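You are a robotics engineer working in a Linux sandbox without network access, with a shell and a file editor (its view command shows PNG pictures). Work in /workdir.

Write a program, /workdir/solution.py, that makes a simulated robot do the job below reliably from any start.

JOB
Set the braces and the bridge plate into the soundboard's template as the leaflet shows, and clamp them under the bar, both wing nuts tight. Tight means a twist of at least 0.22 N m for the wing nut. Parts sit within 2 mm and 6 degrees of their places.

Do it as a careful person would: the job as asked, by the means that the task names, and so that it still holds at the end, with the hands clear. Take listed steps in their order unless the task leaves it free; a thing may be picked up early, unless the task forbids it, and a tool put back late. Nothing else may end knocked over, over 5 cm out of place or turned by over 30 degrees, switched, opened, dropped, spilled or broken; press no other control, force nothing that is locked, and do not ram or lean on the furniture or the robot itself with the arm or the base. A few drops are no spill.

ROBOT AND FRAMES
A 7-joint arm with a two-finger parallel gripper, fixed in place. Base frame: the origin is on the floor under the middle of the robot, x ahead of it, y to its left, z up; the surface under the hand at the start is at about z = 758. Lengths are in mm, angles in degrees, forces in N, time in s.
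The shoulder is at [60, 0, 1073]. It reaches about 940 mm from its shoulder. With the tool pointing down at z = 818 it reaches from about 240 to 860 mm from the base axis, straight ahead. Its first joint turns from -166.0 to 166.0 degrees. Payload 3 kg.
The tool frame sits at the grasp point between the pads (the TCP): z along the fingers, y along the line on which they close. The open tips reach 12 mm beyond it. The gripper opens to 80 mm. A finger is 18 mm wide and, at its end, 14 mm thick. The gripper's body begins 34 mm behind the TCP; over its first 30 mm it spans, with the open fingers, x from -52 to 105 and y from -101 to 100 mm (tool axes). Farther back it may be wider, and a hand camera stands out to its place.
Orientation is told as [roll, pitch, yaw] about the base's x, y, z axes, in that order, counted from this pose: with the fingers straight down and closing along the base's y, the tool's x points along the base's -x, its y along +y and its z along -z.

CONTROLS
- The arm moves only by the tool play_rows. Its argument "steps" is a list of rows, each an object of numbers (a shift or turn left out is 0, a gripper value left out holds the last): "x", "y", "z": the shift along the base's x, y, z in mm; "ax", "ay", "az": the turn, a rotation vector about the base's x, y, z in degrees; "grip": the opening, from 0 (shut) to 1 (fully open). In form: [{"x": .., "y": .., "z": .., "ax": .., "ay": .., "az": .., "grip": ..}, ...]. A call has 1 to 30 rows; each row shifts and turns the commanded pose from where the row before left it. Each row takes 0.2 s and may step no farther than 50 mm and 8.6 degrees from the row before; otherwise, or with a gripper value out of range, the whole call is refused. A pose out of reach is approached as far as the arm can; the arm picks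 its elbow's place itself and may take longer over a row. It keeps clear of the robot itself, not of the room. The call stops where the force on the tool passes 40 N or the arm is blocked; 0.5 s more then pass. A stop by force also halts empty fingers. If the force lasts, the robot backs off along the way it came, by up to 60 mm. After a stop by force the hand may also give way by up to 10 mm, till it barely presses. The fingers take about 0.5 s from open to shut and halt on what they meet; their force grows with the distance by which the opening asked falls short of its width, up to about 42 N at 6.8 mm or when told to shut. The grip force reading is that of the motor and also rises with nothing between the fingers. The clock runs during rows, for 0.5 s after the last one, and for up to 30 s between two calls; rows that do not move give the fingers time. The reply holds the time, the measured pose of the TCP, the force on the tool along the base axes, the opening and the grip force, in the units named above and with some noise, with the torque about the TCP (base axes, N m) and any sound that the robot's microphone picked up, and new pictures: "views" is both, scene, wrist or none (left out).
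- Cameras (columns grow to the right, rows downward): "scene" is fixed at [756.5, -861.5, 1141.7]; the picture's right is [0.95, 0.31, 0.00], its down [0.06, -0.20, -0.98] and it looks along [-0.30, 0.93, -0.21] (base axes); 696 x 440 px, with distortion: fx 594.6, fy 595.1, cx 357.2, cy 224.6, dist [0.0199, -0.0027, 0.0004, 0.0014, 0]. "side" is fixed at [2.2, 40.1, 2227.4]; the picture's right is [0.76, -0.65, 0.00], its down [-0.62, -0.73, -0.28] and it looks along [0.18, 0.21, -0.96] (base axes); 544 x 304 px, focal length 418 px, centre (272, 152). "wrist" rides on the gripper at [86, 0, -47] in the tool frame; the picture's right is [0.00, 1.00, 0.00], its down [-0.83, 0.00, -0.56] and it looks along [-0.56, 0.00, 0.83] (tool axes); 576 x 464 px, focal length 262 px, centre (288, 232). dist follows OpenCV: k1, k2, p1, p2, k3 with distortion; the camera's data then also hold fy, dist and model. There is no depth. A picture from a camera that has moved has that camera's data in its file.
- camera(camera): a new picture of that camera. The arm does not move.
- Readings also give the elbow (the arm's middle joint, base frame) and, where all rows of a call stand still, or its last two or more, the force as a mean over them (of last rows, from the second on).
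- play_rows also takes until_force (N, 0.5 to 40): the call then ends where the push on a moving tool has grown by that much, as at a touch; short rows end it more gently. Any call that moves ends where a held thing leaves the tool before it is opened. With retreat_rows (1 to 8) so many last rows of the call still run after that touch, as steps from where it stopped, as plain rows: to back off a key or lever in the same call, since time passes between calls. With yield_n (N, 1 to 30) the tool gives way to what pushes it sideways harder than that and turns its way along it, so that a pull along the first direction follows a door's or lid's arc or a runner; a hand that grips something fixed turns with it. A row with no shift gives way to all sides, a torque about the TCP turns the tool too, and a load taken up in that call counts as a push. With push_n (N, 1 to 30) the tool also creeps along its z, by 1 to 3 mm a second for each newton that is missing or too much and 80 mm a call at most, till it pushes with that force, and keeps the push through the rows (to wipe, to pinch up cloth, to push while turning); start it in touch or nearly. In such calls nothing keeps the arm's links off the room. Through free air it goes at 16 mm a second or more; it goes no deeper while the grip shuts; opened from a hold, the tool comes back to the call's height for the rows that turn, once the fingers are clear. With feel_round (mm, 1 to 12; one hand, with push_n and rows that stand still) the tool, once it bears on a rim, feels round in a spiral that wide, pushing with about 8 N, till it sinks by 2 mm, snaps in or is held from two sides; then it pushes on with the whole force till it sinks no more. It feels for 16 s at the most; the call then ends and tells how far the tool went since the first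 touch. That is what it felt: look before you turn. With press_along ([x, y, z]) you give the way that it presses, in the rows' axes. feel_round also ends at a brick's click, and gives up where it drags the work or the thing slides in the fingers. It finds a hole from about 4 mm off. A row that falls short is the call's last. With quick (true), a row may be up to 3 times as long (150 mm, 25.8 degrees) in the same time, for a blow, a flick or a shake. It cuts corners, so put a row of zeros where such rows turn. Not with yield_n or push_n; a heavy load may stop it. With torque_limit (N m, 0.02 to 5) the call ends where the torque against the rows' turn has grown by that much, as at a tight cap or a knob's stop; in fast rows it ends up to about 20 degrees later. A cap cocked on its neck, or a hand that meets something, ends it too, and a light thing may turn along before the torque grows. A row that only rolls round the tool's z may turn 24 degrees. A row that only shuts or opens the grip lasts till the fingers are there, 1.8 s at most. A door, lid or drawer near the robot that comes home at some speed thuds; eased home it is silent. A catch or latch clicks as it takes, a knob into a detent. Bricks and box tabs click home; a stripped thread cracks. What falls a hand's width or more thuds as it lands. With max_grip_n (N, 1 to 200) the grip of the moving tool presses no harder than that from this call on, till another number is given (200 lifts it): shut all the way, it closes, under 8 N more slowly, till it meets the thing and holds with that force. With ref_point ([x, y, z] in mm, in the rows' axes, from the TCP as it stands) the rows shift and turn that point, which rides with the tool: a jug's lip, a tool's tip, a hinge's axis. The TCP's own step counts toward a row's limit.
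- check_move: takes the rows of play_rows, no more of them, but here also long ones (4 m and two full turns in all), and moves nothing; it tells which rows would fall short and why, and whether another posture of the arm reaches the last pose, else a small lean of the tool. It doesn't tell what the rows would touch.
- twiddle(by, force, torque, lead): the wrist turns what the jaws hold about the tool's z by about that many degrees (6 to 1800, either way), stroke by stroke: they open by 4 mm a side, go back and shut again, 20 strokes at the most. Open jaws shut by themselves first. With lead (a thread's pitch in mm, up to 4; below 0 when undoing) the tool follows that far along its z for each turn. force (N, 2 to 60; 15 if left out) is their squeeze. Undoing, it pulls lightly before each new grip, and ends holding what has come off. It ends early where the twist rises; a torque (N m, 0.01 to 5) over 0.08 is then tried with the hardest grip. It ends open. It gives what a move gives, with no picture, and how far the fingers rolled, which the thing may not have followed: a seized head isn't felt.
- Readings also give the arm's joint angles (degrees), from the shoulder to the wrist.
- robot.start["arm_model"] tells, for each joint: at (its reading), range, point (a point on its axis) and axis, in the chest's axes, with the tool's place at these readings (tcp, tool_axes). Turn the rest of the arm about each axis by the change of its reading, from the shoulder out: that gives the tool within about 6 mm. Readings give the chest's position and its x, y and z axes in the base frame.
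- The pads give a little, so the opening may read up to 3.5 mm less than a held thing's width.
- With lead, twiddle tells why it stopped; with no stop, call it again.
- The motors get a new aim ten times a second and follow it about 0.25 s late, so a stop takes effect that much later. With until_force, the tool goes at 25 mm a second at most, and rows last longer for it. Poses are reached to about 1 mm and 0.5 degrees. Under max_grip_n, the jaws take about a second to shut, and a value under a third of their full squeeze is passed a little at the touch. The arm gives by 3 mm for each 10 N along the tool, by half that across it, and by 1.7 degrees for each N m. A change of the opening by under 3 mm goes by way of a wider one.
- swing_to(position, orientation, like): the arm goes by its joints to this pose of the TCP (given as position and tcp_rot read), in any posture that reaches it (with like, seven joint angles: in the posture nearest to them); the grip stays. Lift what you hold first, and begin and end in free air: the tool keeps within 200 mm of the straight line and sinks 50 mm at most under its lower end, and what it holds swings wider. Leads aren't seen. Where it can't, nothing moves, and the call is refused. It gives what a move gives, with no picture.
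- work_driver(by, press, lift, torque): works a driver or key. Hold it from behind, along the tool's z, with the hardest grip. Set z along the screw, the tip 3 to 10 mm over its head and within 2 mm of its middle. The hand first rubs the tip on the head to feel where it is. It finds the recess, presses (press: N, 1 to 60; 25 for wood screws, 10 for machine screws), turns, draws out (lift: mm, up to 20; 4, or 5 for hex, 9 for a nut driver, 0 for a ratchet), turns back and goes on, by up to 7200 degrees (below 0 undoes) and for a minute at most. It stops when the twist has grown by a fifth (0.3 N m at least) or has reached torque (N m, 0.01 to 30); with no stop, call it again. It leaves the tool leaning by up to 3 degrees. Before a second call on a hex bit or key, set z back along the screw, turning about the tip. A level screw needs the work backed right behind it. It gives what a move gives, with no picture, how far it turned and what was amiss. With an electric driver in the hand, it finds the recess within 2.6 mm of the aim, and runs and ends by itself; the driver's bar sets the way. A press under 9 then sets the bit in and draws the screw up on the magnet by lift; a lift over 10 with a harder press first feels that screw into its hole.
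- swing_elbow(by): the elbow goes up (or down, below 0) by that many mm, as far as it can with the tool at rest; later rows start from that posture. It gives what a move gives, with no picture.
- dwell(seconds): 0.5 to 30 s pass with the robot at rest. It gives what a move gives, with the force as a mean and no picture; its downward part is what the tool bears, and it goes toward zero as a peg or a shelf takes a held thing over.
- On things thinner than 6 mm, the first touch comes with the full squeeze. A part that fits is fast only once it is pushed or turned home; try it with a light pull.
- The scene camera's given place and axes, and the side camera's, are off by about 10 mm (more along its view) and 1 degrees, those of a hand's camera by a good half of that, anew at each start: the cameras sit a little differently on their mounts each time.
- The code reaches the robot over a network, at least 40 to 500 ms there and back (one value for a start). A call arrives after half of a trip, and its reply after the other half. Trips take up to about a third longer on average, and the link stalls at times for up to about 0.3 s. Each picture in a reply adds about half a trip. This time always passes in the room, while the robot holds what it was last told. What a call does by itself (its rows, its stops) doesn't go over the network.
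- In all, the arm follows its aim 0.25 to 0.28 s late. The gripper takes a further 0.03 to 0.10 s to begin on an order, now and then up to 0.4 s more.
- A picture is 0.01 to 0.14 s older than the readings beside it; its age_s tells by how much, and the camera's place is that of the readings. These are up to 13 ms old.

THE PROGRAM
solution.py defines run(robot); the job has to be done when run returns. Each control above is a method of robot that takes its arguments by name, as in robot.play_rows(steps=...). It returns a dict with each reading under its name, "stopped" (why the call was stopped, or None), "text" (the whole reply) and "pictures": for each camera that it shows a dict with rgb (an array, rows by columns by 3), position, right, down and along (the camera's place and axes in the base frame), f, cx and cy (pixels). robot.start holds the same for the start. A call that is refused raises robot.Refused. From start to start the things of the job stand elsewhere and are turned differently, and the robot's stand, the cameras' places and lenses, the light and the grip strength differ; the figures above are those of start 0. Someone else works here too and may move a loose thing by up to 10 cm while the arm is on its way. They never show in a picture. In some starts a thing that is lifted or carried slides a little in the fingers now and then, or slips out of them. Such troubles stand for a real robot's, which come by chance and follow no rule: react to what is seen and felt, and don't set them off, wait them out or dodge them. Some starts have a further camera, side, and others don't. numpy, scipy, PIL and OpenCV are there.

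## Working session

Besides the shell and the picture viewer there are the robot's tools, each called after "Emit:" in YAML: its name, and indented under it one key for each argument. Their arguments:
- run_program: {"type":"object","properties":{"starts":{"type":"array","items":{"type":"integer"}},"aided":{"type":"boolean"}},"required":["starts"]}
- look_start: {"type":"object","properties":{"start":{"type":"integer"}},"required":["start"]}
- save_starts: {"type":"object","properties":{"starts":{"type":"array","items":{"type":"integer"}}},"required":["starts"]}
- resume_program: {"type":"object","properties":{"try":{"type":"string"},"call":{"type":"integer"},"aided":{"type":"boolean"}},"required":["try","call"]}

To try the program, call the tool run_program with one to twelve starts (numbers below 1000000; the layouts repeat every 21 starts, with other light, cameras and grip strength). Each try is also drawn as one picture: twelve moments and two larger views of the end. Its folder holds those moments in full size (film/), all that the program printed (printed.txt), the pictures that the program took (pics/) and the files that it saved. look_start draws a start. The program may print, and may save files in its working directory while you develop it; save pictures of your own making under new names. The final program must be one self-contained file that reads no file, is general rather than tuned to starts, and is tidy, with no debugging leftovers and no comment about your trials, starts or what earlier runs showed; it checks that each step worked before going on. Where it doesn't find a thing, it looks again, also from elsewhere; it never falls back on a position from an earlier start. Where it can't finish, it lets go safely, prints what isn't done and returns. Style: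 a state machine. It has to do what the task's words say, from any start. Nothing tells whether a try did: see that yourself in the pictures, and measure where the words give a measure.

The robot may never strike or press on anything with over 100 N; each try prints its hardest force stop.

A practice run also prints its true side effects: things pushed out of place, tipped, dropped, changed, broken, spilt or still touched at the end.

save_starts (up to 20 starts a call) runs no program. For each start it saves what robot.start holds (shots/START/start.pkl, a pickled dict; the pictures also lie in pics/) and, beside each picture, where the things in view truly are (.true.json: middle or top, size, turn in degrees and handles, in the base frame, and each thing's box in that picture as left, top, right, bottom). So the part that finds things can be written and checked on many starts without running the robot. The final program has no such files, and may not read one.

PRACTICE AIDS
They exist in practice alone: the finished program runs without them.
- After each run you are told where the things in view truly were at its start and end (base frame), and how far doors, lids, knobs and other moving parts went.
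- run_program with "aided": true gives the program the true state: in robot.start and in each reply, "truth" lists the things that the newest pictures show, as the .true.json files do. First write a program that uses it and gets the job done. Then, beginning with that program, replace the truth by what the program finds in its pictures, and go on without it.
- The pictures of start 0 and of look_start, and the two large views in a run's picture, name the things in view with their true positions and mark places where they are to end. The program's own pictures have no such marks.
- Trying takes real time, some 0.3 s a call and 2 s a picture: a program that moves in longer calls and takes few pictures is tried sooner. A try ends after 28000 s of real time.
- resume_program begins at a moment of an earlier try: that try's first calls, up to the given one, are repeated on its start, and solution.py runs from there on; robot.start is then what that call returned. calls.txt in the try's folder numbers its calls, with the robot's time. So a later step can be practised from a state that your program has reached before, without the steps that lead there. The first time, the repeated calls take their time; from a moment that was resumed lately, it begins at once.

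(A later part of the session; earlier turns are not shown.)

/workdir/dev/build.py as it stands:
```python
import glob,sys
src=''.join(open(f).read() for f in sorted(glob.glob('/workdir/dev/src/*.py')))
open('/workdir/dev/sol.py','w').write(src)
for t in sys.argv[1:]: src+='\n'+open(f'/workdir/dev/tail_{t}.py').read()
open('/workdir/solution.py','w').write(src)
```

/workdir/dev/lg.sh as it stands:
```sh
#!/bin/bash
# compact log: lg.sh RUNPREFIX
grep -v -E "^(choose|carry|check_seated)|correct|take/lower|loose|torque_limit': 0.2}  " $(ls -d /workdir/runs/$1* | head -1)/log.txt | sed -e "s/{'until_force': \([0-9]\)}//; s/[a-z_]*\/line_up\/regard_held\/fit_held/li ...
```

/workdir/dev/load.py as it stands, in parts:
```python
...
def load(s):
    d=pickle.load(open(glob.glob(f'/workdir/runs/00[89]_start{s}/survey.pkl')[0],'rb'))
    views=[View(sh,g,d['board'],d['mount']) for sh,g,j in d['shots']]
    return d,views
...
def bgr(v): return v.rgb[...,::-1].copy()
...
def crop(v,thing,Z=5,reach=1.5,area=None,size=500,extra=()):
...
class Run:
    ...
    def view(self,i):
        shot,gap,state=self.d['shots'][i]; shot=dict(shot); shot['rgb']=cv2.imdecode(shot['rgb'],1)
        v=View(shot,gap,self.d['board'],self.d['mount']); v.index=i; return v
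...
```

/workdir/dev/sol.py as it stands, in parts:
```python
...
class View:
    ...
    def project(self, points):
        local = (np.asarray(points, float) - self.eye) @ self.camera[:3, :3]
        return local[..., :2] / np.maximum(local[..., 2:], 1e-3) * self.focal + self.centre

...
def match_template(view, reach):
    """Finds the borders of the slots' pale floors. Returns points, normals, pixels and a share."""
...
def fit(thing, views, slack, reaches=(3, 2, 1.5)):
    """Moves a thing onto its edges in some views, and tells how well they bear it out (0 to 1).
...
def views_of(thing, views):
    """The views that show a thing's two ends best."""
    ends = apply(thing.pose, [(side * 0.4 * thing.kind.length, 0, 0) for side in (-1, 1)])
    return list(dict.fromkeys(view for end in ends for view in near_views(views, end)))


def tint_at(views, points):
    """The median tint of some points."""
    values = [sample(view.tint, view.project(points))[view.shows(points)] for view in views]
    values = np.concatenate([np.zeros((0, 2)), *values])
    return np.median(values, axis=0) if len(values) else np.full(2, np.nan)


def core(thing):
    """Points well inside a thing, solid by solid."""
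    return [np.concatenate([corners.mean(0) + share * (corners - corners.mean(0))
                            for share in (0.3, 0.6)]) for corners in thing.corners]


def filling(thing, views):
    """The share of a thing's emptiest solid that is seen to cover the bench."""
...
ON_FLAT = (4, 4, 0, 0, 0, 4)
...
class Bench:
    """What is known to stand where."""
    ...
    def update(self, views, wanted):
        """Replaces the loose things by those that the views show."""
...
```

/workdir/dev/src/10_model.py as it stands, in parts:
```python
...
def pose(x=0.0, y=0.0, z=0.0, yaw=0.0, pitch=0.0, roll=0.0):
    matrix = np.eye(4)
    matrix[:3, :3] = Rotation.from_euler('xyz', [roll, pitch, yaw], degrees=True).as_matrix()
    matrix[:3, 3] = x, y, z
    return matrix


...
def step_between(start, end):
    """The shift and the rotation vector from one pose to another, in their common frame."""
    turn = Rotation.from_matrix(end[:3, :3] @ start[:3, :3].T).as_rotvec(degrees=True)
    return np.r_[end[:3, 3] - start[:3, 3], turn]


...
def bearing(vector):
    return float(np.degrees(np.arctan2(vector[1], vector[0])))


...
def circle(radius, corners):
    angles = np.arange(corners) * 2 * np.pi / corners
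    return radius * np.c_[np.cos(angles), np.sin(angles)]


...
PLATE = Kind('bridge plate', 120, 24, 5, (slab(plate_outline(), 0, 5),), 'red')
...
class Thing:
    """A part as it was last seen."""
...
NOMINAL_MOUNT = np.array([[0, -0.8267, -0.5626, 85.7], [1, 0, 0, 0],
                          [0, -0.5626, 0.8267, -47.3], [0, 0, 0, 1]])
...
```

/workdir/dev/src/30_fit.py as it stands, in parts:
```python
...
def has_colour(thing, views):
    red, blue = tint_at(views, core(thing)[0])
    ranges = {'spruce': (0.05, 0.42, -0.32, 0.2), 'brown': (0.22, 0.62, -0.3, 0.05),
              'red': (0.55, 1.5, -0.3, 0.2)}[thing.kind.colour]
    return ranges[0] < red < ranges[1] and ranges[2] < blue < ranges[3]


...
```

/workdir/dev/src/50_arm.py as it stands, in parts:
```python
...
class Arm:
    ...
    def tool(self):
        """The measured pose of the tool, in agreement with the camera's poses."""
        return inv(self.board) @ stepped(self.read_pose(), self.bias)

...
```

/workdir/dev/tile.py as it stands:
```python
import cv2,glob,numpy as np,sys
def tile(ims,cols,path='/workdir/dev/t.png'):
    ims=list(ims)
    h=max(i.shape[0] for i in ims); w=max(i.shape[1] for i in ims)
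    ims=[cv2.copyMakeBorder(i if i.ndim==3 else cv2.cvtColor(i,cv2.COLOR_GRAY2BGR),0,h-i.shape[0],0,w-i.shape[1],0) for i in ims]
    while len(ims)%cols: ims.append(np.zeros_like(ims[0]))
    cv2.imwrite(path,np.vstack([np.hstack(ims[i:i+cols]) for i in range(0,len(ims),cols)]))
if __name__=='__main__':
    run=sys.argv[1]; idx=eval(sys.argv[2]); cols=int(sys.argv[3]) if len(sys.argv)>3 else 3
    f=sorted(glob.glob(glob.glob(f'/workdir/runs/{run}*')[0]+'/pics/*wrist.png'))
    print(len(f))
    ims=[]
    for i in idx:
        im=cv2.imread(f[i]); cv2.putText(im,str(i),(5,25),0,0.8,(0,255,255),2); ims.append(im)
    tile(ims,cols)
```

Emit:
run_program:
  starts: [134,114,165,149,175,188,138,117]

```text
start 134: the program ran to its end; ended at 42 s after 25 calls; force stops 0; side effects: none; picture: runs/039_start134/film.png
truly, at the start (base frame, mm): red-marked cross brace middle [172.0, 613.0, 748.0], turned -140.0 degrees; blue-marked cross brace middle [135.0, 646.0, 748.0], turned 39.0 degrees; wide shoulder brace middle [158.0, 801.0, 748.0], turned -164.0 degrees; long tone bar middle [20.0, 741.0, 748.0], turned 102.0 degrees; short tone bar middle [564.0, 168.0, 748.0], turned 135.0 degrees; finger brace middle [698.0, 172.0, 746.0], turned -79.0 degrees; finger brace middle [714.0, 383.0, 746.0], turned -115.0 degrees; finger brace middle [656.0, 92.0, 746.0], turned -23.0 degrees; finger brace middle [524.0, 103.0, 746.0], turned -152.0 degrees; flat neck graft middle [581.0, 42.0, 744.0], turned 20.0 degrees; bridge plate middle [609.0, 260.0, 756.0], turned 34.0 degrees; clamp bar middle [233.0, 322.0, 749.0], turned -44.0 degrees; wing nut middle [786.0, 240.0, 750.0], turned 26.0 degrees; wing nut middle [418.0, 139.0, 750.0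], turned 124.0 degrees
truly, at the end (base frame, mm): red-marked cross brace middle [172.0, 613.0, 748.0], turned -140.0 degrees; blue-marked cross brace middle [135.0, 646.0, 748.0], turned 39.0 degrees; wide shoulder brace middle [158.0, 801.0, 748.0], turned -164.0 degrees; long tone bar middle [20.0, 741.0, 748.0], turned 102.0 degrees; short tone bar middle [564.0, 168.0, 748.0], turned 135.0 degrees; finger brace middle [698.0, 172.0, 746.0], turned -79.0 degrees; finger brace middle [714.0, 383.0, 746.0], turned -115.0 degrees; finger brace middle [656.0, 92.0, 746.0], turned -23.0 degrees; finger brace middle [524.0, 103.0, 746.0], turned -152.0 degrees; flat neck graft middle [581.0, 42.0, 744.0], turned 20.0 degrees; bridge plate middle [609.0, 260.0, 756.0], turned 34.0 degrees; clamp bar middle [233.0, 322.0, 749.0], turned -44.0 degrees; wing nut middle [786.0, 240.0, 750.0], turned 26.0 degrees; wing nut middle [418.0, 139.0, 750.0], turned 124.0 degrees

start 114: the program ran to its end; ended at 58 s after 36 calls; force stops 0; side effects: none; picture: runs/039_start114/film.png
truly, at the start (base frame, mm): red-marked cross brace middle [183.0, 468.0, 748.0], turned -130.0 degrees; blue-marked cross brace middle [145.0, 488.0, 748.0], turned 47.0 degrees; wide shoulder brace middle [167.0, 582.0, 748.0], turned 46.0 degrees; long tone bar middle [36.0, 514.0, 748.0], turned 38.0 degrees; short tone bar middle [621.0, 82.0, 748.0], turned 54.0 degrees; finger brace middle [525.0, 62.0, 746.0], turned -178.0 degrees; finger brace middle [708.0, 324.0, 746.0], turned 6.0 degrees; finger brace middle [625.0, 175.0, 746.0], turned 26.0 degrees; finger brace middle [579.0, -84.0, 746.0], turned 137.0 degrees; flat neck graft middle [732.0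, 14.0, 744.0], turned -131.0 degrees; bridge plate middle [752.0, 161.0, 756.0], turned 55.0 degrees; clamp bar middle [325.0, 158.0, 749.0], turned -42.0 degrees; wing nut middle [784.0, -49.0, 750.0], turned 158.0 degrees; wing nut middle [621.0, -132.0, 750.0], turned -61.0 degrees
truly, at the end (base frame, mm): red-marked cross brace middle [183.0, 468.0, 748.0], turned -130.0 degrees; blue-marked cross brace middle [145.0, 488.0, 748.0], turned 47.0 degrees; wide shoulder brace middle [167.0, 582.0, 748.0], turned 46.0 degrees; long tone bar middle [36.0, 514.0, 748.0], turned 38.0 degrees; short tone bar middle [621.0, 82.0, 748.0], turned 54.0 degrees; finger brace middle [525.0, 62.0, 746.0], turned -178.0 degrees; finger brace middle [708.0, 324.0, 746.0], turned 6.0 degrees; finger brace middle [625.0, 175.0, 746.0], turned 26.0 degrees; finger brace middle [579.0, -84.0, 746.0], turned 137.0 degrees; flat neck graft middle [732.0, 14.0, 744.0], turned -131.0 degrees; bridge plate middle [752.0, 161.0, 756.0], turned 55.0 degrees; clamp bar middle [325.0, 158.0, 749.0], turned -42.0 degrees; wing nut middle [784.0, -49.0, 750.0], turned 158.0 degrees; wing nut middle [621.0, -132.0, 750.0], turned -61.0 degrees; leaflet middle [610.0, 586.0, 873.0], turned -43.0 degrees

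start 165: the program ran to its end; ended at 46 s after 26 calls; force stops 0; side effects: none; picture: runs/039_start165/film.png
truly, at the start (base frame, mm): red-marked cross brace middle [574.0, 378.0, 748.0], turned 4.0 degrees; blue-marked cross brace middle [561.0, 432.0, 748.0], turned 5.0 degrees; wide shoulder brace middle [553.0, 521.0, 748.0], turned -148.0 degrees; long tone bar middle [544.0, 622.0, 748.0], turned -179.0 degrees; short tone bar middle [494.0, -198.0, 748.0], turned 8.0 degrees; finger brace middle [383.0, -162.0, 746.0], turned -90.0 degrees; finger brace middle [405.0, -238.0, 746.0], turned 160.0 degrees; finger brace middle [388.0, -58.0, 746.0], turned 83.0 degrees; finger brace middle [591.0, -233.0, 746.0], turned 85.0 degrees; flat neck graft middle [561.0, -333.0, 744.0], turned 165.0 degrees; bridge plate middle [675.0, -214.0, 756.0], turned 9.0 degrees; clamp bar middle [391.0, 263.0, 749.0], turned 90.0 degrees; wing nut middle [796.0, -113.0, 750.0], turned 60.0 degrees; wing nut middle [376.0, 12.0, 750.0], turned -2.0 degrees
truly, at the end (base frame, mm): red-marked cross brace middle [574.0, 378.0, 748.0], turned 4.0 degrees; blue-marked cross brace middle [561.0, 432.0, 748.0], turned 5.0 degrees; wide shoulder brace middle [553.0, 521.0, 748.0], turned -148.0 degrees; long tone bar middle [544.0, 622.0, 748.0], turned -179.0 degrees; short tone bar middle [494.0, -198.0, 748.0], turned 8.0 degrees; finger brace middle [383.0, -162.0, 746.0], turned -90.0 degrees; finger brace middle [405.0, -238.0, 746.0], turned 160.0 degrees; finger brace middle [388.0, -58.0, 746.0], turned 83.0 degrees; finger brace middle [591.0, -233.0, 746.0], turned 85.0 degrees; flat neck graft middle [561.0, -333.0, 744.0],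 turned 165.0 degrees; bridge plate middle [675.0, -214.0, 756.0], turned 9.0 degrees; clamp bar middle [391.0, 263.0, 749.0], turned 90.0 degrees; wing nut middle [796.0, -113.0, 750.0], turned 60.0 degrees; wing nut middle [376.0, 12.0, 750.0], turned -2.0 degrees; leaflet middle [876.0, 158.0, 873.0], turned -89.0 degrees

start 149: the program ran to its end; ended at 44 s after 25 calls; force stops 0; side effects: none; picture: runs/039_start149/film.png
truly, at the start (base frame, mm): red-marked cross brace middle [640.0, 418.0, 748.0], turned 179.0 degrees; blue-marked cross brace middle [678.0, 443.0, 748.0], turned 0.0 degrees; wide shoulder brace middle [552.0, 533.0, 748.0], turned -179.0 degrees; long tone bar middle [516.0, 632.0, 748.0], turned 38.0 degrees; short tone bar middle [499.0, -169.0, 748.0], turned -79.0 degrees; finger brace middle [591.0, -112.0, 746.0], turned 98.0 degrees; finger brace middle [558.0, -298.0, 746.0], turned -74.0 degrees; finger brace middle [437.0, -214.0, 746.0], turned 167.0 degrees; finger brace middle [821.0, -32.0, 746.0], turned 143.0 degrees; flat neck graft middle [486.0, -334.0, 744.0], turned -48.0 degrees; bridge plate middle [808.0, -135.0, 756.0], turned -8.0 degrees; clamp bar middle [434.0, 166.0, 749.0], turned -85.0 degrees; wing nut middle [561.0, -241.0, 750.0], turned 110.0 degrees; wing nut middle [617.0, -330.0, 750.0], turned 140.0 degrees; bridge plate rest middle [808.0, -135.0, 747.0], turned -98.0 degrees
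truly, at the end (base frame, mm): red-marked cross brace middle [640.0, 418.0, 748.0], turned 179.0 degrees; blue-marked cross brace middle [678.0, 443.0, 748.0], turned 0.0 degrees; wide shoulder brace middle [552.0, 533.0, 748.0], turned -179.0 degrees; long tone bar middle [516.0, 632.0, 748.0], turned 38.0 degrees; short tone bar middle [499.0, -169.0, 748.0], turned -79.0 degrees; finger brace middle [591.0, -112.0, 746.0], turned 98.0 degrees; finger brace middle [558.0, -298.0, 746.0], turned -74.0 degrees; finger brace middle [437.0, -214.0, 746.0], turned 167.0 degrees; finger brace middle [821.0, -32.0, 746.0], turned 143.0 degrees; flat neck graft middle [486.0, -334.0, 744.0], turned -48.0 degrees; bridge plate middle [808.0, -135.0, 756.0], turned -8.0 degrees; clamp bar middle [434.0, 166.0, 749.0], turned -85.0 degrees; wing nut middle [561.0, -241.0, 750.0], turned 110.0 degrees; wing nut middle [617.0, -330.0, 750.0], turned 140.0 degrees; leaflet middle [924.0, 248.0, 873.0], turned -86.0 degrees

start 175: the program ran to its end; ended at 54 s after 30 calls; force stops 0; side effects: none; picture: runs/039_start175/film.png
truly, at the start (base frame, mm): red-marked cross brace middle [293.0, 635.0, 748.0], turned -121.0 degrees; blue-marked cross brace middle [276.0, 766.0, 748.0], turned 64.0 degrees; wide shoulder brace middle [89.0, 657.0, 748.0], turned -51.0 degrees; long tone bar middle [189.0, 836.0, 748.0], turned 23.0 degrees; short tone bar middle [435.0, 207.0, 748.0], turned 138.0 degrees; finger brace middle [780.0, 38.0, 746.0], turned 125.0 degrees; finger brace middle [648.0, 17.0, 746.0], turned -135.0 degrees; finger brace middle [715.0, 206.0, 746.0], turned 7.0 degrees; finger brace middle [621.0, 92.0, 746.0], turned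 74.0 degrees; flat neck graft middle [739.0, 135.0, 744.0], turned 42.0 degrees; bridge plate middle [775.0, 283.0, 756.0], turned 52.0 degrees; clamp bar middle [382.0, 325.0, 749.0], turned -45.0 degrees; wing nut middle [823.0, 309.0, 750.0], turned -35.0 degrees; wing nut middle [672.0, 275.0, 750.0], turned 68.0 degrees; tone knob middle [803.0, -60.0, 749.0], turned -45.0 degrees; volume knob middle [840.0, -98.0, 749.0], turned -45.0 degrees
truly, at the end (base frame, mm): red-marked cross brace middle [293.0, 635.0, 748.0], turned -121.0 degrees; blue-marked cross brace middle [276.0, 766.0, 748.0], turned 64.0 degrees; wide shoulder brace middle [89.0, 657.0, 748.0], turned -51.0 degrees; long tone bar middle [189.0, 836.0, 748.0], turned 23.0 degrees; short tone bar middle [435.0, 207.0, 748.0], turned 138.0 degrees; finger brace middle [780.0, 38.0, 746.0], turned 125.0 degrees; finger brace middle [648.0, 17.0, 746.0], turned -135.0 degrees; finger brace middle [715.0, 206.0, 746.0], turned 7.0 degrees; finger brace middle [621.0, 92.0, 746.0], turned 74.0 degrees; flat neck graft middle [739.0, 135.0, 744.0], turned 42.0 degrees; bridge plate middle [775.0, 283.0, 756.0], turned 52.0 degrees; clamp bar middle [382.0, 325.0, 749.0], turned -45.0 degrees; wing nut middle [823.0, 309.0, 750.0], turned -35.0 degrees; wing nut middle [672.0, 275.0, 750.0], turned 68.0 degrees

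start 188: the program ran to its end; ended at 59 s after 26 calls; force stops 0; side effects: none; picture: runs/039_start188/film.png
truly, at the start (base frame, mm): red-marked cross brace middle [-8.0, 817.0, 748.0], turned 52.0 degrees; blue-marked cross brace middle [188.0, 750.0, 748.0], turned 46.0 degrees; wide shoulder brace middle [43.0, 737.0, 748.0], turned -118.0 degrees; long tone bar middle [166.0, 690.0, 748.0], turned -133.0 degrees; short tone bar middle [692.0, 428.0, 748.0], turned 152.0 degrees; finger brace middle [569.0, 281.0, 746.0], turned -165.0 degrees; finger brace middle [752.0, 324.0, 746.0], turned -152.0 degrees; finger brace middle [616.0, 279.0, 746.0], turned -144.0 degrees; finger brace middle [746.0, 245.0, 746.0], turned -5.0 degrees; flat neck graft middle [637.0, 195.0, 744.0], turned -31.0 degrees; bridge plate middle [641.0, 349.0, 756.0], turned 51.0 degrees; clamp bar middle [274.0, 398.0, 749.0], turned 141.0 degrees; wing nut middle [501.0, 319.0, 750.0], turned 23.0 degrees; wing nut middle [514.0, 205.0, 750.0], turned -129.0 degrees
truly, at the end (base frame, mm): red-marked cross brace middle [-8.0, 817.0, 748.0], turned 52.0 degrees; blue-marked cross brace middle [188.0, 750.0, 748.0], turned 46.0 degrees; wide shoulder brace middle [43.0, 737.0, 748.0], turned -118.0 degrees; long tone bar middle [166.0, 690.0, 748.0], turned -133.0 degrees; short tone bar middle [692.0, 428.0, 748.0], turned 152.0 degrees; finger brace middle [569.0, 281.0, 746.0], turned -165.0 degrees; finger brace middle [752.0, 324.0, 746.0], turned -152.0 degrees; finger brace middle [616.0, 279.0, 746.0], turned -144.0 degrees; finger brace middle [746.0, 245.0, 746.0], turned -5.0 degrees; flat neck graft middle [637.0, 195.0, 744.0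], turned -31.0 degrees; bridge plate middle [641.0, 349.0, 756.0], turned 51.0 degrees; clamp bar middle [274.0, 398.0, 749.0], turned 141.0 degrees; wing nut middle [501.0, 319.0, 750.0], turned 23.0 degrees; wing nut middle [514.0, 205.0, 750.0], turned -129.0 degrees

start 138: the program ran to its end; ended at 46 s after 27 calls; force stops 0; side effects: none; picture: runs/039_start138/film.png
truly, at the start (base frame, mm): red-marked cross brace middle [132.0, 551.0, 748.0], turned 41.0 degrees; blue-marked cross brace middle [177.0, 662.0, 748.0], turned 45.0 degrees; wide shoulder brace middle [10.0, 609.0, 748.0], turned -94.0 degrees; long tone bar middle [127.0, 777.0, 748.0], turned 101.0 degrees; short tone bar middle [529.0, 153.0, 748.0], turned 42.0 degrees; finger brace middle [454.0, 82.0, 746.0], turned 52.0 degrees; finger brace middle [735.0, 225.0, 746.0], turned 94.0 degrees; finger brace middle [538.0, 20.0, 746.0], turned -157.0 degrees; finger brace middle [781.0, 114.0, 746.0], turned 130.0 degrees; flat neck graft middle [545.0, 106.0, 744.0], turned 28.0 degrees; bridge plate middle [639.0, 214.0, 756.0], turned 50.0 degrees; clamp bar middle [279.0, 263.0, 749.0], turned -46.0 degrees; wing nut middle [575.0, -24.0, 750.0], turned -93.0 degrees; wing nut middle [696.0, 305.0, 750.0], turned 45.0 degrees
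truly, at the end (base frame, mm): red-marked cross brace middle [132.0, 551.0, 748.0], turned 41.0 degrees; blue-marked cross brace middle [177.0, 662.0, 748.0], turned 45.0 degrees; wide shoulder brace middle [10.0, 609.0, 748.0], turned -94.0 degrees; long tone bar middle [127.0, 777.0, 748.0], turned 101.0 degrees; short tone bar middle [529.0, 153.0, 748.0], turned 42.0 degrees; finger brace middle [454.0, 82.0, 746.0], turned 52.0 degrees; finger brace middle [735.0, 225.0, 746.0], turned 94.0 degrees; finger brace middle [538.0, 20.0, 746.0], turned -157.0 degrees; finger brace middle [781.0, 114.0, 746.0], turned 130.0 degrees; flat neck graft middle [545.0, 106.0, 744.0], turned 28.0 degrees; bridge plate middle [639.0, 214.0, 756.0], turned 50.0 degrees; clamp bar middle [279.0, 263.0, 749.0], turned -46.0 degrees; wing nut middle [575.0, -24.0, 750.0], turned -93.0 degrees; wing nut middle [696.0, 305.0, 750.0], turned 45.0 degrees

start 117: the program ran to its end; ended at 53 s after 31 calls; force stops 0; side effects: none; picture: runs/039_start117/film.png
truly, at the start (base frame, mm): red-marked cross brace middle [132.0, 551.0, 748.0], turned 41.0 degrees; blue-marked cross brace middle [177.0, 662.0, 748.0], turned 45.0 degrees; wide shoulder brace middle [10.0, 609.0, 748.0], turned -94.0 degrees; long tone bar middle [127.0, 777.0, 748.0], turned 101.0 degrees; short tone bar middle [529.0, 153.0, 748.0], turned 42.0 degrees; finger brace middle [454.0, 82.0, 746.0], turned 52.0 degrees; finger brace middle [735.0, 225.0, 746.0], turned 94.0 degrees; finger brace middle [538.0, 20.0, 746.0], turned -157.0 degrees; finger brace middle [781.0, 114.0, 746.0], turned 130.0 degrees; flat neck graft middle [545.0, 106.0, 744.0], turned 28.0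 degrees; bridge plate middle [639.0, 214.0, 756.0], turned 50.0 degrees; clamp bar middle [279.0, 263.0, 749.0], turned -46.0 degrees; wing nut middle [575.0, -24.0, 750.0], turned -93.0 degrees; wing nut middle [696.0, 305.0, 750.0], turned 45.0 degrees
truly, at the end (base frame, mm): red-marked cross brace middle [132.0, 551.0, 748.0], turned 41.0 degrees; blue-marked cross brace middle [177.0, 662.0, 748.0], turned 45.0 degrees; wide shoulder brace middle [10.0, 609.0, 748.0], turned -94.0 degrees; long tone bar middle [127.0, 777.0, 748.0], turned 101.0 degrees; short tone bar middle [529.0, 153.0, 748.0], turned 42.0 degrees; finger brace middle [454.0, 82.0, 746.0], turned 52.0 degrees; finger brace middle [735.0, 225.0, 746.0], turned 94.0 degrees; finger brace middle [538.0, 20.0, 746.0], turned -157.0 degrees; finger brace middle [781.0, 114.0, 746.0], turned 130.0 degrees; flat neck graft middle [545.0, 106.0, 744.0], turned 28.0 degrees; bridge plate middle [639.0, 214.0, 756.0], turned 50.0 degrees; clamp bar middle [279.0, 263.0, 749.0], turned -46.0 degrees; wing nut middle [575.0, -24.0, 750.0], turned -93.0 degrees; wing nut middle [696.0, 305.0, 750.0], turned 45.0 degrees
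```

```bash
cd /workdir/dev; grep -l TROUBLE ../runs/039*/log.txt; (python3 j.py 039 > /tmp/j1.txt; GAIN=0.6 python3 j.py 039_start1[13] > /tmp/j3.txt) & GAIN=1.4 python3 j.py 039 033_start30 033_start29 > /tmp/j2.txt; wait; cat /tmp/j1.txt; echo; cat /tmp/j2.txt; echo; cat /tmp/j3.txt
```

```text
039_start114 16s n 14 mean 98 clutter 0 []
039_start117 18s n 14 mean 126 clutter 0 []
039_start134 21s n 14 mean 103 clutter 5 []
039_start138 16s n 14 mean 115 clutter 2016 []
039_start149 18s n 14 mean 143 clutter 0 []
039_start165 19s n 14 mean 150 clutter 207 []
039_start175 16s n 14 mean 152 clutter 0 []
039_start188 18s n 14 mean 150 clutter 90 []

033_start29 18s n 14 mean 188 clutter 513 []
033_start30 20s n 14 mean 165 clutter 0 []
039_start114 15s n 14 mean 135 clutter 0 []
039_start117 15s n 14 mean 168 clutter 0 [('finger brace', [-1.1, -2.3], -0.3)]
039_start134 20s n 14 mean 143 clutter 5 []
039_start138 16s n 14 mean 156 clutter 2021 []
039_start149 15s n 14 mean 187 clutter 0 []
039_start165 17s n 14 mean 196 clutter 526 []
039_start175 17s n 14 mean 197 clutter 0 []
039_start188 20s n 13 mean 194 clutter 4190 [('MISSING', 'bridge plate', [326.0, 25.0])]

039_start114 14s n 14 mean 58 clutter 0 []
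039_start117 15s n 14 mean 75 clutter 0 []
039_start134 18s n 14 mean 61 clutter 149 []
039_start138 16s n 14 mean 68 clutter 2010 []
```

```bash
cd /workdir/dev && python3 - <<'E'
from load import *
R=Run('039_start188'); ref=[p for n,p in pickle.load(open('/tmp/bench20.pkl','rb'))[4] if n=='bridge plate'][0]
ims=[]
for G in (1,1.4):
    vs=[R.view(i) for i in range(len(R.d['shots'])-12,len(R.d['shots']))]
    for v in vs: v.rgb=np.clip(v.rgb*G,0,255).astype(np.uint8)
    t=Thing(PLATE,ref); near=views_of(t,vs)
    print(G,filling(t,near),tint_at(near,core(t)[0]),fit(t,near,ON_FLAT)[1])
    f0=sol.fit
    def f(th,*a):
        o=f0(th,*a)
        if th.kind is PLATE and norm(th.pose[:2,3]-ref[:2,3])<30: print('  ',th.pose[:3,3].round(),round(bearing(th.pose[:3,0])),round(o[1],2))
        return o
    sol.fit=f; B=Bench(vs); B.update(vs,[PLATE]); sol.fit=f0
    ims+=[crop(v,t,size=300) for v in near[:3]]
print(ref[:3,3],bearing(ref[:3,0])); tile(ims,3)
E
```

```text
1 1.0 [ 0.7345891  -0.04115868] 0.7777303723140201
   [326.  25.  14.] 6 0.78
   [326.  25.   0.] 6 0.22
   [326.  25.  14.] -174 0.08
   [326.  25.   0.] -174 0.07
1.4 1.0 [ 0.48697639 -0.04044104] 0.5955312866775925
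   [326.  25.  14.] 6 0.6
   [326.  25.   0.] 6 0.27
   [326.  25.  14.] -174 0.07
   [326.  25.   0.] -174 0.12
[325.99487382  25.01764839  14.        ] 6.213116356646496
```

View /workdir/dev/t.png

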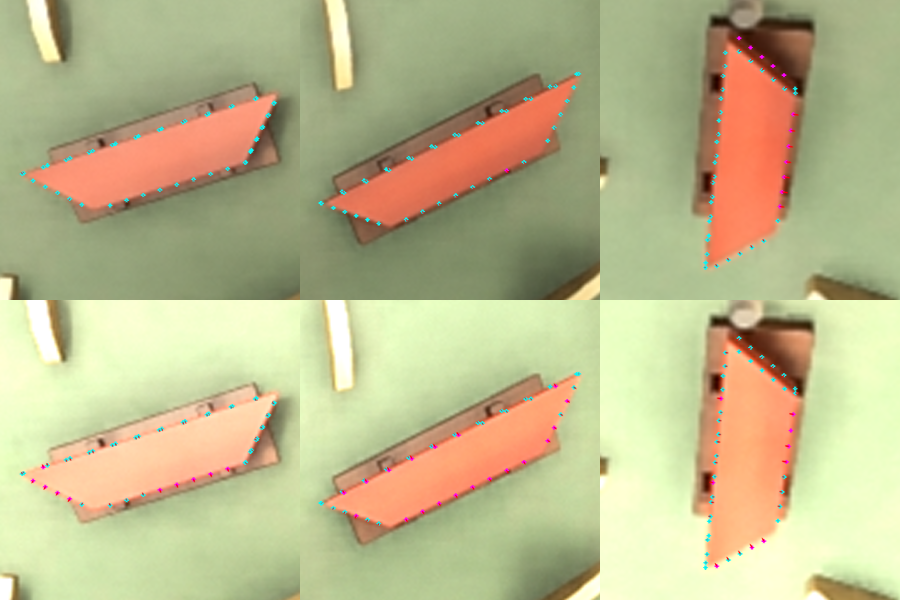

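```bash
cd /workdir && sed -i "s/'red': (0.55, 1.5, -0.3, 0.2)/'red': (0.42, 1.5, -0.3, 0.2)/" dev/src/30_fit.py && python3 dev/build.py log
```

```text
(no output)
```

Emit:
run_program:
  starts: [31,33,34,38,41,47]

```text
start 31: the program ran to its end; ended at 940 s after 494 calls; force stops 0; side effects: none; picture: runs/040_start31/film.png
truly, at the start (base frame, mm): red-marked cross brace middle [219.0, 539.0, 748.0], turned 42.0 degrees; blue-marked cross brace middle [115.0, 646.0, 748.0], turned 42.0 degrees; wide shoulder brace middle [217.0, 650.0, 748.0], turned 68.0 degrees; long tone bar middle [63.0, 720.0, 748.0], turned 176.0 degrees; short tone bar middle [853.0, 304.0, 748.0], turned 159.0 degrees; finger brace middle [530.0, 113.0, 746.0], turned -26.0 degrees; finger brace middle [818.0, 250.0, 746.0], turned 124.0 degrees; finger brace middle [631.0, 69.0, 746.0], turned 46.0 degrees; finger brace middle [683.0, 134.0, 746.0], turned 2.0 degrees; flat neck graft middle [729.0, -34.0, 744.0], turned 158.0 degrees; bridge plate middle [692.0, 208.0, 756.0], turned 52.0 degrees; clamp bar middle [319.0, 235.0, 749.0], turned -44.0 degrees; wing nut middle [570.0, 63.0, 750.0], turned -43.0 degrees; wing nut middle [619.0, 167.0, 750.0], turned 41.0 degrees
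truly, at the end (base frame, mm): red-marked cross brace middle [410.0, 373.0, 768.0], turned 0.0 degrees; blue-marked cross brace middle [441.0, 402.0, 768.0], turned -90.0 degrees; wide shoulder brace middle [517.0, 297.0, 768.0], turned 45.0 degrees; long tone bar middle [362.0, 459.0, 768.0], turned 60.0 degrees; short tone bar middle [326.0, 467.0, 768.0], turned 63.0 degrees; finger brace middle [341.0, 341.0, 767.0], turned 91.0 degrees; finger brace middle [380.0, 341.0, 767.0], turned 90.0 degrees; finger brace middle [472.0, 433.0, 767.0], turned 0.0 degrees; finger brace middle [471.0, 472.0, 767.0], turned 0.0 degrees; flat neck graft middle [536.0, 277.0, 765.0], turned -135.0 degrees; bridge plate middle [394.0, 419.0, 763.0], turned -45.0 degrees; clamp bar middle [428.0, 385.0, 785.0], turned -45.0 degrees; wing nut middle [285.0, 528.0, 804.0], turned 141.0 degrees; wing nut middle [571.0, 243.0, 804.0], turned 103.0 degrees; leaflet middle [626.0, 572.0, 873.0], turned -44.0 degrees
carry: the part has left the hand

start 33: the program ran to its end; ended at 644 s after 278 calls; force stops 0; side effects: none; picture: runs/040_start33/film.png
truly, at the start (base frame, mm): red-marked cross brace middle [132.0, 551.0, 748.0], turned 41.0 degrees; blue-marked cross brace middle [177.0, 662.0, 748.0], turned 45.0 degrees; wide shoulder brace middle [10.0, 609.0, 748.0], turned -94.0 degrees; long tone bar middle [127.0, 777.0, 748.0], turned 101.0 degrees; short tone bar middle [529.0, 153.0, 748.0], turned 42.0 degrees; finger brace middle [454.0, 82.0, 746.0], turned 52.0 degrees; finger brace middle [735.0, 225.0, 746.0], turned 94.0 degrees; finger brace middle [538.0, 20.0, 746.0], turned -157.0 degrees; finger brace middle [781.0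, 114.0, 746.0], turned 130.0 degrees; flat neck graft middle [545.0, 106.0, 744.0], turned 28.0 degrees; bridge plate middle [639.0, 214.0, 756.0], turned 50.0 degrees; clamp bar middle [279.0, 263.0, 749.0], turned -46.0 degrees; wing nut middle [575.0, -24.0, 750.0], turned -93.0 degrees; wing nut middle [696.0, 305.0, 750.0], turned 45.0 degrees; bridge plate rest middle [639.0, 214.0, 747.0], turned -40.0 degrees
truly, at the end (base frame, mm): red-marked cross brace middle [132.0, 551.0, 748.0], turned 41.0 degrees; blue-marked cross brace middle [177.0, 662.0, 748.0], turned 45.0 degrees; wide shoulder brace middle [10.0, 609.0, 748.0], turned -94.0 degrees; long tone bar middle [127.0, 777.0, 748.0], turned 101.0 degrees; short tone bar middle [529.0, 153.0, 748.0], turned 42.0 degrees; finger brace middle [454.0, 82.0, 746.0], turned 52.0 degrees; finger brace middle [735.0, 225.0, 746.0], turned 94.0 degrees; finger brace middle [538.0, 20.0, 746.0], turned -157.0 degrees; finger brace middle [781.0, 114.0, 746.0], turned 130.0 degrees; flat neck graft middle [545.0, 106.0, 744.0], turned 28.0 degrees; bridge plate middle [639.0, 214.0, 756.0], turned 50.0 degrees; clamp bar middle [279.0, 263.0, 749.0], turned -46.0 degrees; wing nut middle [575.0, -24.0, 750.0], turned -93.0 degrees; wing nut middle [696.0, 305.0, 750.0], turned 45.0 degrees; leaflet middle [657.0, 570.0, 873.0], turned -44.0 degrees
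take: the bridge plate is not between the fingers
take: the bridge plate is not between the fingers
take: the bridge plate is not between the fingers
take: the bridge plate is not between the fingers
take: the bridge plate is not between the fingers
take: the bridge plate is not between the fingers
take: the bridge plate is not between the fingers
take: the bridge plate is not between the fingers
take: the bridge plate is not between the fingers
take: the bridge plate is not between the fingers
take: the bridge plate is not between the fingers
Not done: bridge plate, red-marked cross brace, blue-marked cross brace, long tone bar, short tone bar, finger brace, finger brace, finger brace, finger brace, flat neck graft, wide shoulder brace, clamp bar, wing nut, wing nut

start 34: the program ran to its end; ended at 947 s after 499 calls; force stops 1, the hardest at 40 N; side effects: none; picture: runs/040_start34/film.png
truly, at the start (base frame, mm): red-marked cross brace middle [236.0, 618.0, 748.0], turned 43.0 degrees; blue-marked cross brace middle [195.0, 649.0, 748.0], turned 45.0 degrees; wide shoulder brace middle [138.0, 672.0, 748.0], turned 47.0 degrees; long tone bar middle [85.0, 780.0, 748.0], turned -169.0 degrees; short tone bar middle [562.0, 44.0, 748.0], turned 126.0 degrees; finger brace middle [621.0, 271.0, 746.0], turned -75.0 degrees; finger brace middle [787.0, 417.0, 746.0], turned -116.0 degrees; finger brace middle [793.0, 162.0, 746.0], turned 109.0 degrees; finger brace middle [633.0, 170.0, 746.0], turned -51.0 degrees; flat neck graft middle [631.0, 81.0, 744.0], turned 170.0 degrees; bridge plate middle [691.0, 290.0, 756.0], turned 51.0 degrees; clamp bar middle [287.0, 345.0, 749.0], turned -45.0 degrees; wing nut middle [739.0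, 96.0, 750.0], turned -55.0 degrees; wing nut middle [479.0, 142.0, 750.0], turned 65.0 degrees; bridge plate rest middle [691.0, 290.0, 747.0], turned -39.0 degrees
truly, at the end (base frame, mm): red-marked cross brace middle [411.0, 444.0, 768.0], turned 0.0 degrees; blue-marked cross brace middle [441.0, 474.0, 768.0], turned -90.0 degrees; wide shoulder brace middle [517.0, 367.0, 768.0], turned -135.0 degrees; long tone bar middle [363.0, 530.0, 768.0], turned 60.0 degrees; short tone bar middle [326.0, 538.0, 768.0], turned -117.0 degrees; finger brace middle [472.0, 503.0, 767.0], turned 0.0 degrees; finger brace middle [380.0, 412.0, 767.0], turned -90.0 degrees; finger brace middle [340.0, 412.0, 767.0], turned 90.0 degrees; finger brace middle [471.0, 544.0, 767.0], turned 0.0 degrees; flat neck graft middle [536.0, 349.0, 765.0], turned -135.0 degrees; bridge plate middle [394.0, 490.0, 763.0], turned -45.0 degrees; clamp bar middle [427.0, 456.0, 785.0], turned -45.0 degrees; wing nut middle [285.0, 599.0, 804.0], turned -56.0 degrees; wing nut middle [571.0, 313.0, 804.0], turned 134.0 degrees; leaflet middle [620.0, 674.0, 873.0], turned -48.0 degrees

start 38: the program ran to its end; ended at 1800 s after 780 calls; force stops 0; side effects: none; picture: runs/040_start38/film.png
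truly, at the start (base frame, mm): red-marked cross brace middle [152.0, 618.0, 748.0], turned 45.0 degrees; blue-marked cross brace middle [131.0, 688.0, 748.0], turned -133.0 degrees; wide shoulder brace middle [76.0, 693.0, 748.0], turned 46.0 degrees; long tone bar middle [70.0, 797.0, 748.0], turned -124.0 degrees; short tone bar middle [476.0, 212.0, 748.0], turned 42.0 degrees; finger brace middle [561.0, 152.0, 746.0], turned 130.0 degrees; finger brace middle [699.0, 366.0, 746.0], turned 33.0 degrees; finger brace middle [636.0, 373.0, 746.0], turned 152.0 degrees; finger brace middle [659.0, 180.0, 746.0], turned -92.0 degrees; flat neck graft middle [732.0, 128.0, 744.0], turned 47.0 degrees; bridge plate middle [677.0, 270.0, 756.0], turned 54.0 degrees; clamp bar middle [260.0, 363.0, 749.0], turned -42.0 degrees; wing nut middle [579.0, 214.0, 750.0], turned 2.0 degrees; wing nut middle [490.0, 150.0, 750.0], turned 131.0 degrees; bridge plate rest middle [677.0, 270.0, 747.0], turned -36.0 degrees
truly, at the end (base frame, mm): red-marked cross brace middle [375.0, 479.0, 768.0], turned 0.0 degrees; blue-marked cross brace middle [405.0, 508.0, 768.0], turned -90.0 degrees; wide shoulder brace middle [482.0, 403.0, 768.0], turned -135.0 degrees; long tone bar middle [328.0, 564.0, 768.0], turned 60.0 degrees; short tone bar middle [290.0, 574.0, 768.0], turned 63.0 degrees; finger brace middle [437.0, 539.0, 767.0], turned -180.0 degrees; finger brace middle [345.0, 448.0, 767.0], turned 90.0 degrees; finger brace middle [436.0, 578.0, 767.0], turned -180.0 degrees; finger brace middle [306.0, 447.0, 767.0], turned -90.0 degrees; flat neck graft middle [500.0, 383.0, 765.0], turned 45.0 degrees; bridge plate middle [359.0, 526.0, 763.0], turned -45.0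 degrees; clamp bar middle [392.0, 491.0, 785.0], turned -45.0 degrees; wing nut middle [118.0, 604.0, 748.0], turned 137.0 degrees; wing nut middle [324.0, 680.0, 766.0], turned -145.0 degrees; leaflet middle [559.0, 765.0, 873.0], turned -53.0 degrees
carry: the part has left the hand
carry: the part has left the hand
carry: the part has left the hand
carry: the part has left the hand
start_nut: the wing nut is not between the fingers
take: the wing nut is not between the fingers
slide_clear: the wing nut is not where it was
choose: the hand has no room at the wing nut
choose: the hand has no room at the wing nut
take: the wing nut is not where it was
choose: the hand has no room at the wing nut
run_nut_down: the wing nut has come off its stud
choose: the hand has no room at the wing nut
The wing nut is not found.
choose: the hand has no room at the wing nut
choose: the hand has no room at the wing nut
choose: the hand has no room at the wing nut
The wing nut is not found.
Not done: wing nut, wing nut

start 41: the program ran to its end; ended at 1728 s after 769 calls; force stops 0; side effects: none; picture: runs/040_start41/film.png
truly, at the start (base frame, mm): red-marked cross brace middle [-8.0, 817.0, 748.0], turned 52.0 degrees; blue-marked cross brace middle [188.0, 750.0, 748.0], turned 46.0 degrees; wide shoulder brace middle [43.0, 737.0, 748.0], turned -118.0 degrees; long tone bar middle [166.0, 690.0, 748.0], turned -133.0 degrees; short tone bar middle [692.0, 428.0, 748.0], turned 152.0 degrees; finger brace middle [569.0, 281.0, 746.0], turned -165.0 degrees; finger brace middle [752.0, 324.0, 746.0], turned -152.0 degrees; finger brace middle [616.0, 279.0, 746.0], turned -144.0 degrees; finger brace middle [746.0, 245.0, 746.0], turned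 -5.0 degrees; flat neck graft middle [637.0, 195.0, 744.0], turned -31.0 degrees; bridge plate middle [641.0, 349.0, 756.0], turned 51.0 degrees; clamp bar middle [274.0, 398.0, 749.0], turned 141.0 degrees; wing nut middle [501.0, 319.0, 750.0], turned 23.0 degrees; wing nut middle [514.0, 205.0, 750.0], turned -129.0 degrees
truly, at the end (base frame, mm): red-marked cross brace middle [375.0, 549.0, 768.0], turned 0.0 degrees; blue-marked cross brace middle [405.0, 579.0, 768.0], turned -90.0 degrees; wide shoulder brace middle [482.0, 473.0, 768.0], turned 45.0 degrees; long tone bar middle [327.0, 635.0, 768.0], turned 60.0 degrees; short tone bar middle [290.0, 644.0, 768.0], turned -117.0 degrees; finger brace middle [436.0, 649.0, 767.0], turned -180.0 degrees; finger brace middle [346.0, 519.0, 767.0], turned -90.0 degrees; finger brace middle [436.0, 609.0, 767.0], turned -180.0 degrees; finger brace middle [306.0, 519.0, 767.0], turned 90.0 degrees; flat neck graft middle [501.0, 454.0, 765.0], turned 45.0 degrees; bridge plate middle [359.0, 596.0, 763.0], turned -45.0 degrees; clamp bar middle [392.0, 562.0, 785.0], turned 135.0 degrees; wing nut middle [535.0, 419.0, 804.0], turned 139.0 degrees; wing nut middle [250.0, 705.0, 804.0], turned -17.0 degrees; leaflet middle [643.0, 687.0, 873.0], turned -47.0 degrees
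press_home: the blue-marked cross brace does not go into its place
take: the red-marked cross brace is not between the fingers

start 47: the program ran to its end; ended at 1093 s after 565 calls; force stops 0; side effects: none; picture: runs/040_start47/film.png
truly, at the start (base frame, mm): red-marked cross brace middle [702.0, 397.0, 748.0], turned -7.0 degrees; blue-marked cross brace middle [515.0, 440.0, 748.0], turned 0.0 degrees; wide shoulder brace middle [394.0, 480.0, 748.0], turned -5.0 degrees; long tone bar middle [390.0, 534.0, 748.0], turned 13.0 degrees; short tone bar middle [668.0, -264.0, 748.0], turned 140.0 degrees; finger brace middle [540.0, -362.0, 746.0], turned -109.0 degrees; finger brace middle [473.0, -375.0, 746.0], turned 95.0 degrees; finger brace middle [426.0, -382.0, 746.0], turned -61.0 degrees; finger brace middle [550.0, -216.0, 746.0], turned -95.0 degrees; flat neck graft middle [398.0, -276.0, 744.0], turned -43.0 degrees; bridge plate middle [481.0, -253.0, 756.0], turned 3.0 degrees; clamp bar middle [348.0, 0.0, 749.0], turned 85.0 degrees; wing nut middle [572.0, -158.0, 750.0], turned 81.0 degrees; wing nut middle [308.0, -283.0, 750.0], turned 118.0 degrees
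truly, at the end (base frame, mm): red-marked cross brace middle [504.0, 124.0, 768.0], turned -45.0 degrees; blue-marked cross brace middle [546.0, 124.0, 768.0], turned -135.0 degrees; wide shoulder brace middle [525.0, -6.0, 768.0], turned 0.0 degrees; long tone bar middle [531.0, 218.0, 768.0], turned -165.0 degrees; short tone bar middle [511.0, 250.0, 768.0], turned -162.0 degrees; finger brace middle [461.0, 122.0, 767.0], turned -135.0 degrees; finger brace middle [432.0, 150.0, 767.0], turned -135.0 degrees; finger brace middle [617.0, 150.0, 767.0], turned -45.0 degrees; finger brace middle [589.0, 123.0, 767.0], turned -45.0 degrees; flat neck graft middle [525.0, -33.0, 765.0], turned 0.0 degrees; bridge plate middle [525.0, 168.0, 763.0], turned -90.0 degrees; clamp bar middle [525.0, 120.0, 785.0], turned 90.0 degrees; wing nut middle [525.0, -82.0, 804.0], turned 28.0 degrees; wing nut middle [525.0, 322.0, 804.0], turned -58.0 degrees; leaflet middle [838.0, 82.0, 873.0], turned -92.0 degrees
carry: the part has left the hand
carry: the part has left the hand
```

```bash
cd /workdir; dev/lg.sh 040_start33 | head -12; grep -h "take" runs/040_start33/joints.txt | sed -n 5,10p | cut -c1-140; grep -h "^ *play seat.*" runs/0[34]*/log.txt | sed 's/.*gap //' | awk '{printf "%.0f\n",$1*2}' | sort -n | uniq -c | awk '{printf "%s:%s ",$2/2,$1}'; echo; grep -B6 -A6 "passed\|40 N" runs/040_start34/log.txt | cut -c1-200 | sed 's/  */ /g'; tail -3 runs/040_start33/calls.txt; ls runs/040_start33
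```

```text
find_board bridge plate t 0.0 pic 1
calibrate bridge plate t 0.0 pic 1
survey bridge plate t 22.4 pic 6
 part [320.6 27.83 14. ] 5 grasp (([ 0. , 0. , 14.2]), 180, ([0., 0.]), 36, (5.0)) 
take bridge plate t 50.5 pic 13
 fit take/hover bridge plate [ 0.17 -0.25 0. 0. 0. 0.21] 0.87 pics [13]
 play take/come_down/lower [-0.41 -0.03 0.25 -0.17 -0.1 0.33] F [ 0.64 -0.92 -0.2 ] gap 35.9
 TROUBLE the bridge plate is not between the fingers
recover bridge plate t 88.6 pic 14
survey bridge plate t 90.8 pic 14
 part [320.27 27.97 14. ] 5 grasp (([ 0. , 0. , 14.2]), 180, ([0., 0.]), 36, (5.0)) 
take bridge plate t 144.4 pic 25
85.0 take [2.5, 39.0, 17.3, 109.9, -19.1, 33.9, -107.9] [317.8, 37.3, 1266.7] [643.6, 210.0, 787.7] 140.0
86.2 take [2.9, 39.1, 17.1, 109.8, -19.5, 34.1, -107.7] [321.6, 37.7, 1269.2] [642.6, 211.1, 786.1] 140.3
87.4 take [3.2, 40.3, 16.6, 109.3, -20.0, 33.4, -107.4] [326.2, 39.1, 1264.6] [642.7, 210.9, 776.7] 140.4
88.6 take [3.2, 40.3, 16.6, 109.3, -20.0, 33.4, -107.4] [326.2, 39.1, 1264.6] [642.7, 210.8, 776.7] 140.3
163.8 take [20.4, 31.8, -0.8, 112.9, 0.9, 35.2, -120.9] [282.8, 79.9, 1297.6] [638.5, 206.5, 825.5] 139.9
164.8 take [20.4, 31.8, -0.8, 112.9, 0.9, 35.2, -120.9] [282.6, 82.2, 1296.8] [638.4, 206.7, 825.5] 139.9
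5.5:2 6:65 6.5:47 7:113 7.5:34 10.5:3 11:29 16.5:7 17:21 22.5:17 23:29 27.5:7 28:19 
 play take/come_down/come_near/correct {'until_force': 5} [-0.32 0.02 0.88 -0.25 -0.08 0.12] F [ 1.2 -0.35 0. ] T [0.03, 0.02, -0.01] gap 36.1
 play take/come_down/lower {'until_force': 5} [-0.67 -0.05 1.25 -0.25 -0.08 0.12] F [-0.21 -0.07 -1.5 ] T [0.02, 0.0, 0.01] gap 36.1
carry bridge plate t 81.3 pic 14
seat bridge plate t 90.1 pic 14
 play seat/line_up/correct {'until_force': 5} [-0.4 -0.17 6.9 0.23 0.14 -0.24] F [-0.21 -0.07 -0.6 ] T [-0.02, -0.01, -0.06] gap 22.6
 play seat/push_in/lower {'until_force': 3} in row 5: TOUCH [-0.11 0.68 2.8 0.23 0.14 -0.24] F [ 0.14 -0.71 0.4 ] T [-0.01, -0.03, 0.01] gap 22.6
 play seat/push_in/press {'push_n': 8, 'press_along': [0, 0, -1], 'feel_round': 3} in row 2: the force on the tool passed its limit at 40 N (the readings are from af [ 0.03 -0.03 1.1 0.23 0.04 -
check_seated bridge plate t 95.0 pic 14
 fit check_seated bridge plate [-0.51 0.11 -0.43 -0.73 -0.14 0.09] 0.93 pics [14, 15]
choose bridge plate t 103.8 pic 16
choose red-marked cross brace t 103.8 pic 16
 part [-250.33 -21.47 0. ] 88 grasp (array([-15. , 0. , 17.7]), 0, array([0., 0.]), 16, np.float64(2.9)) slide False cpu 0
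take red-marked cross brace t 103.8 pic 16
276 636.4 s play_rows
277 638.6 s play_rows
278 643.7 s play_rows
calls.txt
film
film.png
joints.txt
log.pkl
log.txt
pics
printed.txt
solution.py
```

```bash
cd /workdir/dev && python3 - <<'E'
from load import *
for d in sorted(glob.glob('/workdir/runs/0[34]*/log.pkl')):
    n=d.split('/')[-2]; R=Run(n); print(n,R.d['board'][:3,3].round(1),round(bearing(R.d['board'][:3,0]),2),step_between(NOMINAL_MOUNT,R.d['mount']).round(1))
R=Run('040_start33'); ims=[]
for i in (1,2,3,4,5,13):
    v=R.view(i); im=bgr(v); p,n,f,sh=match_template(v,1.5)
    for q in v.project(p): cv2.circle(im,tuple(np.round(q).astype(int).tolist()),1,(255,255,0),-1)
    e=np.sum((v.project(p)-f)*n,axis=1); print(i,len(p),round(sh,2),(abs(e)<0.6).sum(),np.median(abs(e)).round(2),v.tool[:3,3].round(1),R.d['shots'][i][0]['age_s'] if 'age_s' in R.d['shots'][i][0] else '')
    ims.append(cv2.resize(im,None,fx=0.75,fy=0.75))
tile(ims,3)
E
```

```text
030_start0 [285.7 455.7 740.6] -44.95 [-3.  -1.3 -4.7  0.3 -0.1 -0. ]
030_start5 [526.1 120.3 740.4] -89.98 [-12.6  -2.6   7.1  -0.3   0.4  -0. ]
030_start7 [499.2 455.3 740. ] -45.14 [-2.8  1.9 -7.2 -0.4 -0.7  0.2]
031_start7 [499.  455.2 739.5] -45.11 [-2.8  2.1 -6.7 -0.3 -0.7  0.2]
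032_start5 [525.9 120.3 740.1] -89.83 [-12.8  -2.9   7.5  -0.3   0.4  -0.2]
033_start21 [286.9 455.9 740.1] -45.04 [ 2.1  2.5 -3.5 -0.3  0.   0. ]
033_start26 [526.  120.2 740.5] -89.97 [ 6.   4.2 -9.7 -0.3 -0.2 -0.3]
033_start27 [ 456.6 -357.3  740.2] -134.94 [-1.2 -2.   3.1 -0.1  0.3  0.7]
033_start29 [357.1 455.3 740. ] -45.06 [ 5.6  0.2 -3.8 -0.3  0.3  0.5]
033_start30 [427.5 315.5 740.3] -45.02 [-2.6  1.7  4.6  0.1 -0.3 -0.2]
039_start114 [427.2 315.2 740.1] -44.82 [ 0.3 -1.3  7.6  0.3  0.6 -0.6]
039_start117 [392.8 421.9 740.4] -44.83 [-9.4 -2.8  7.4 -0.8 -0.6 -0.2]
039_start134 [356.7 455.5 740.2] -45.02 [ 3.4  8.1  0.4 -0.2  0.2 -0.5]
039_start138 [393.  420.9 739.6] -45.04 [ 1.5  3.6 -6.6 -0.6 -0.4 -0.4]
039_start149 [623.9 169.5 740. ] -89.92 [ 3.2  1.3 -4.5  0.3 -0.1 -0.1]
039_start165 [575.4 119.1 740.1] -89.89 [  5.9   4.1 -10.3   0.6   0.1  -0.2]
039_start175 [498.7 456.5 740.2] -45.03 [-1.7  0.3  0.8 -0.3  0.4 -0.1]
039_start188 [391.9 563.2 740.2] -44.98 [ 4.1 -4.2  0.5 -0.5 -0.5  0.3]
040_start31 [428.5 385.  740.5] -44.98 [-5.4 -0.8 -0.4  0.4 -0.2 -0.1]
040_start33 [393.1 420.6 740.5] -44.92 [  9.9  -1.8 -22.   -0.2   0.6   0.4]
040_start34 [426.9 455.6 740.1] -44.97 [  1.6   3.4 -10.9   0.    0.1  -0.2]
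040_start38 [392.9 492.2 740. ] -44.92 [-0.2  1.  -1.1  0.6 -0.2 -0.4]
040_start41 [392.8 562.8 740.5] -45.07 [-2.9  3.9 -5.5  0.2  0.4  0.2]
040_start47 [524.3 120.8 740.3] -89.82 [ 0.9 -0.4  1.8 -0.7  0.2 -0.4]
1 433 1.0 433 0.08 [  3.8 -34.3 227.8] 0.044
2 363 0.99 363 0.09 [-30.2 -13.9 147.1] 0.046
3 339 0.97 338 0.1 [ 48.    5.6 118.1] 0.022
4 392 0.97 390 0.13 [ 47.2 -58.9 112.3] 0.04
5 261 1.0 261 0.1 [112.3 -14.4 147.6] 0.023
13 0 0.0 0 nan [314.9  23.8  79.1] 0.031
numpy/_core/fromnumeric.py:3860: RuntimeWarning: Mean of empty slice.
  return _methods._mean(a, axis=axis, dtype=dtype,
numpy/_core/_methods.py:144: RuntimeWarning: invalid value encountered in scalar divide
  ret = ret.dtype.type(ret / rcount)
```

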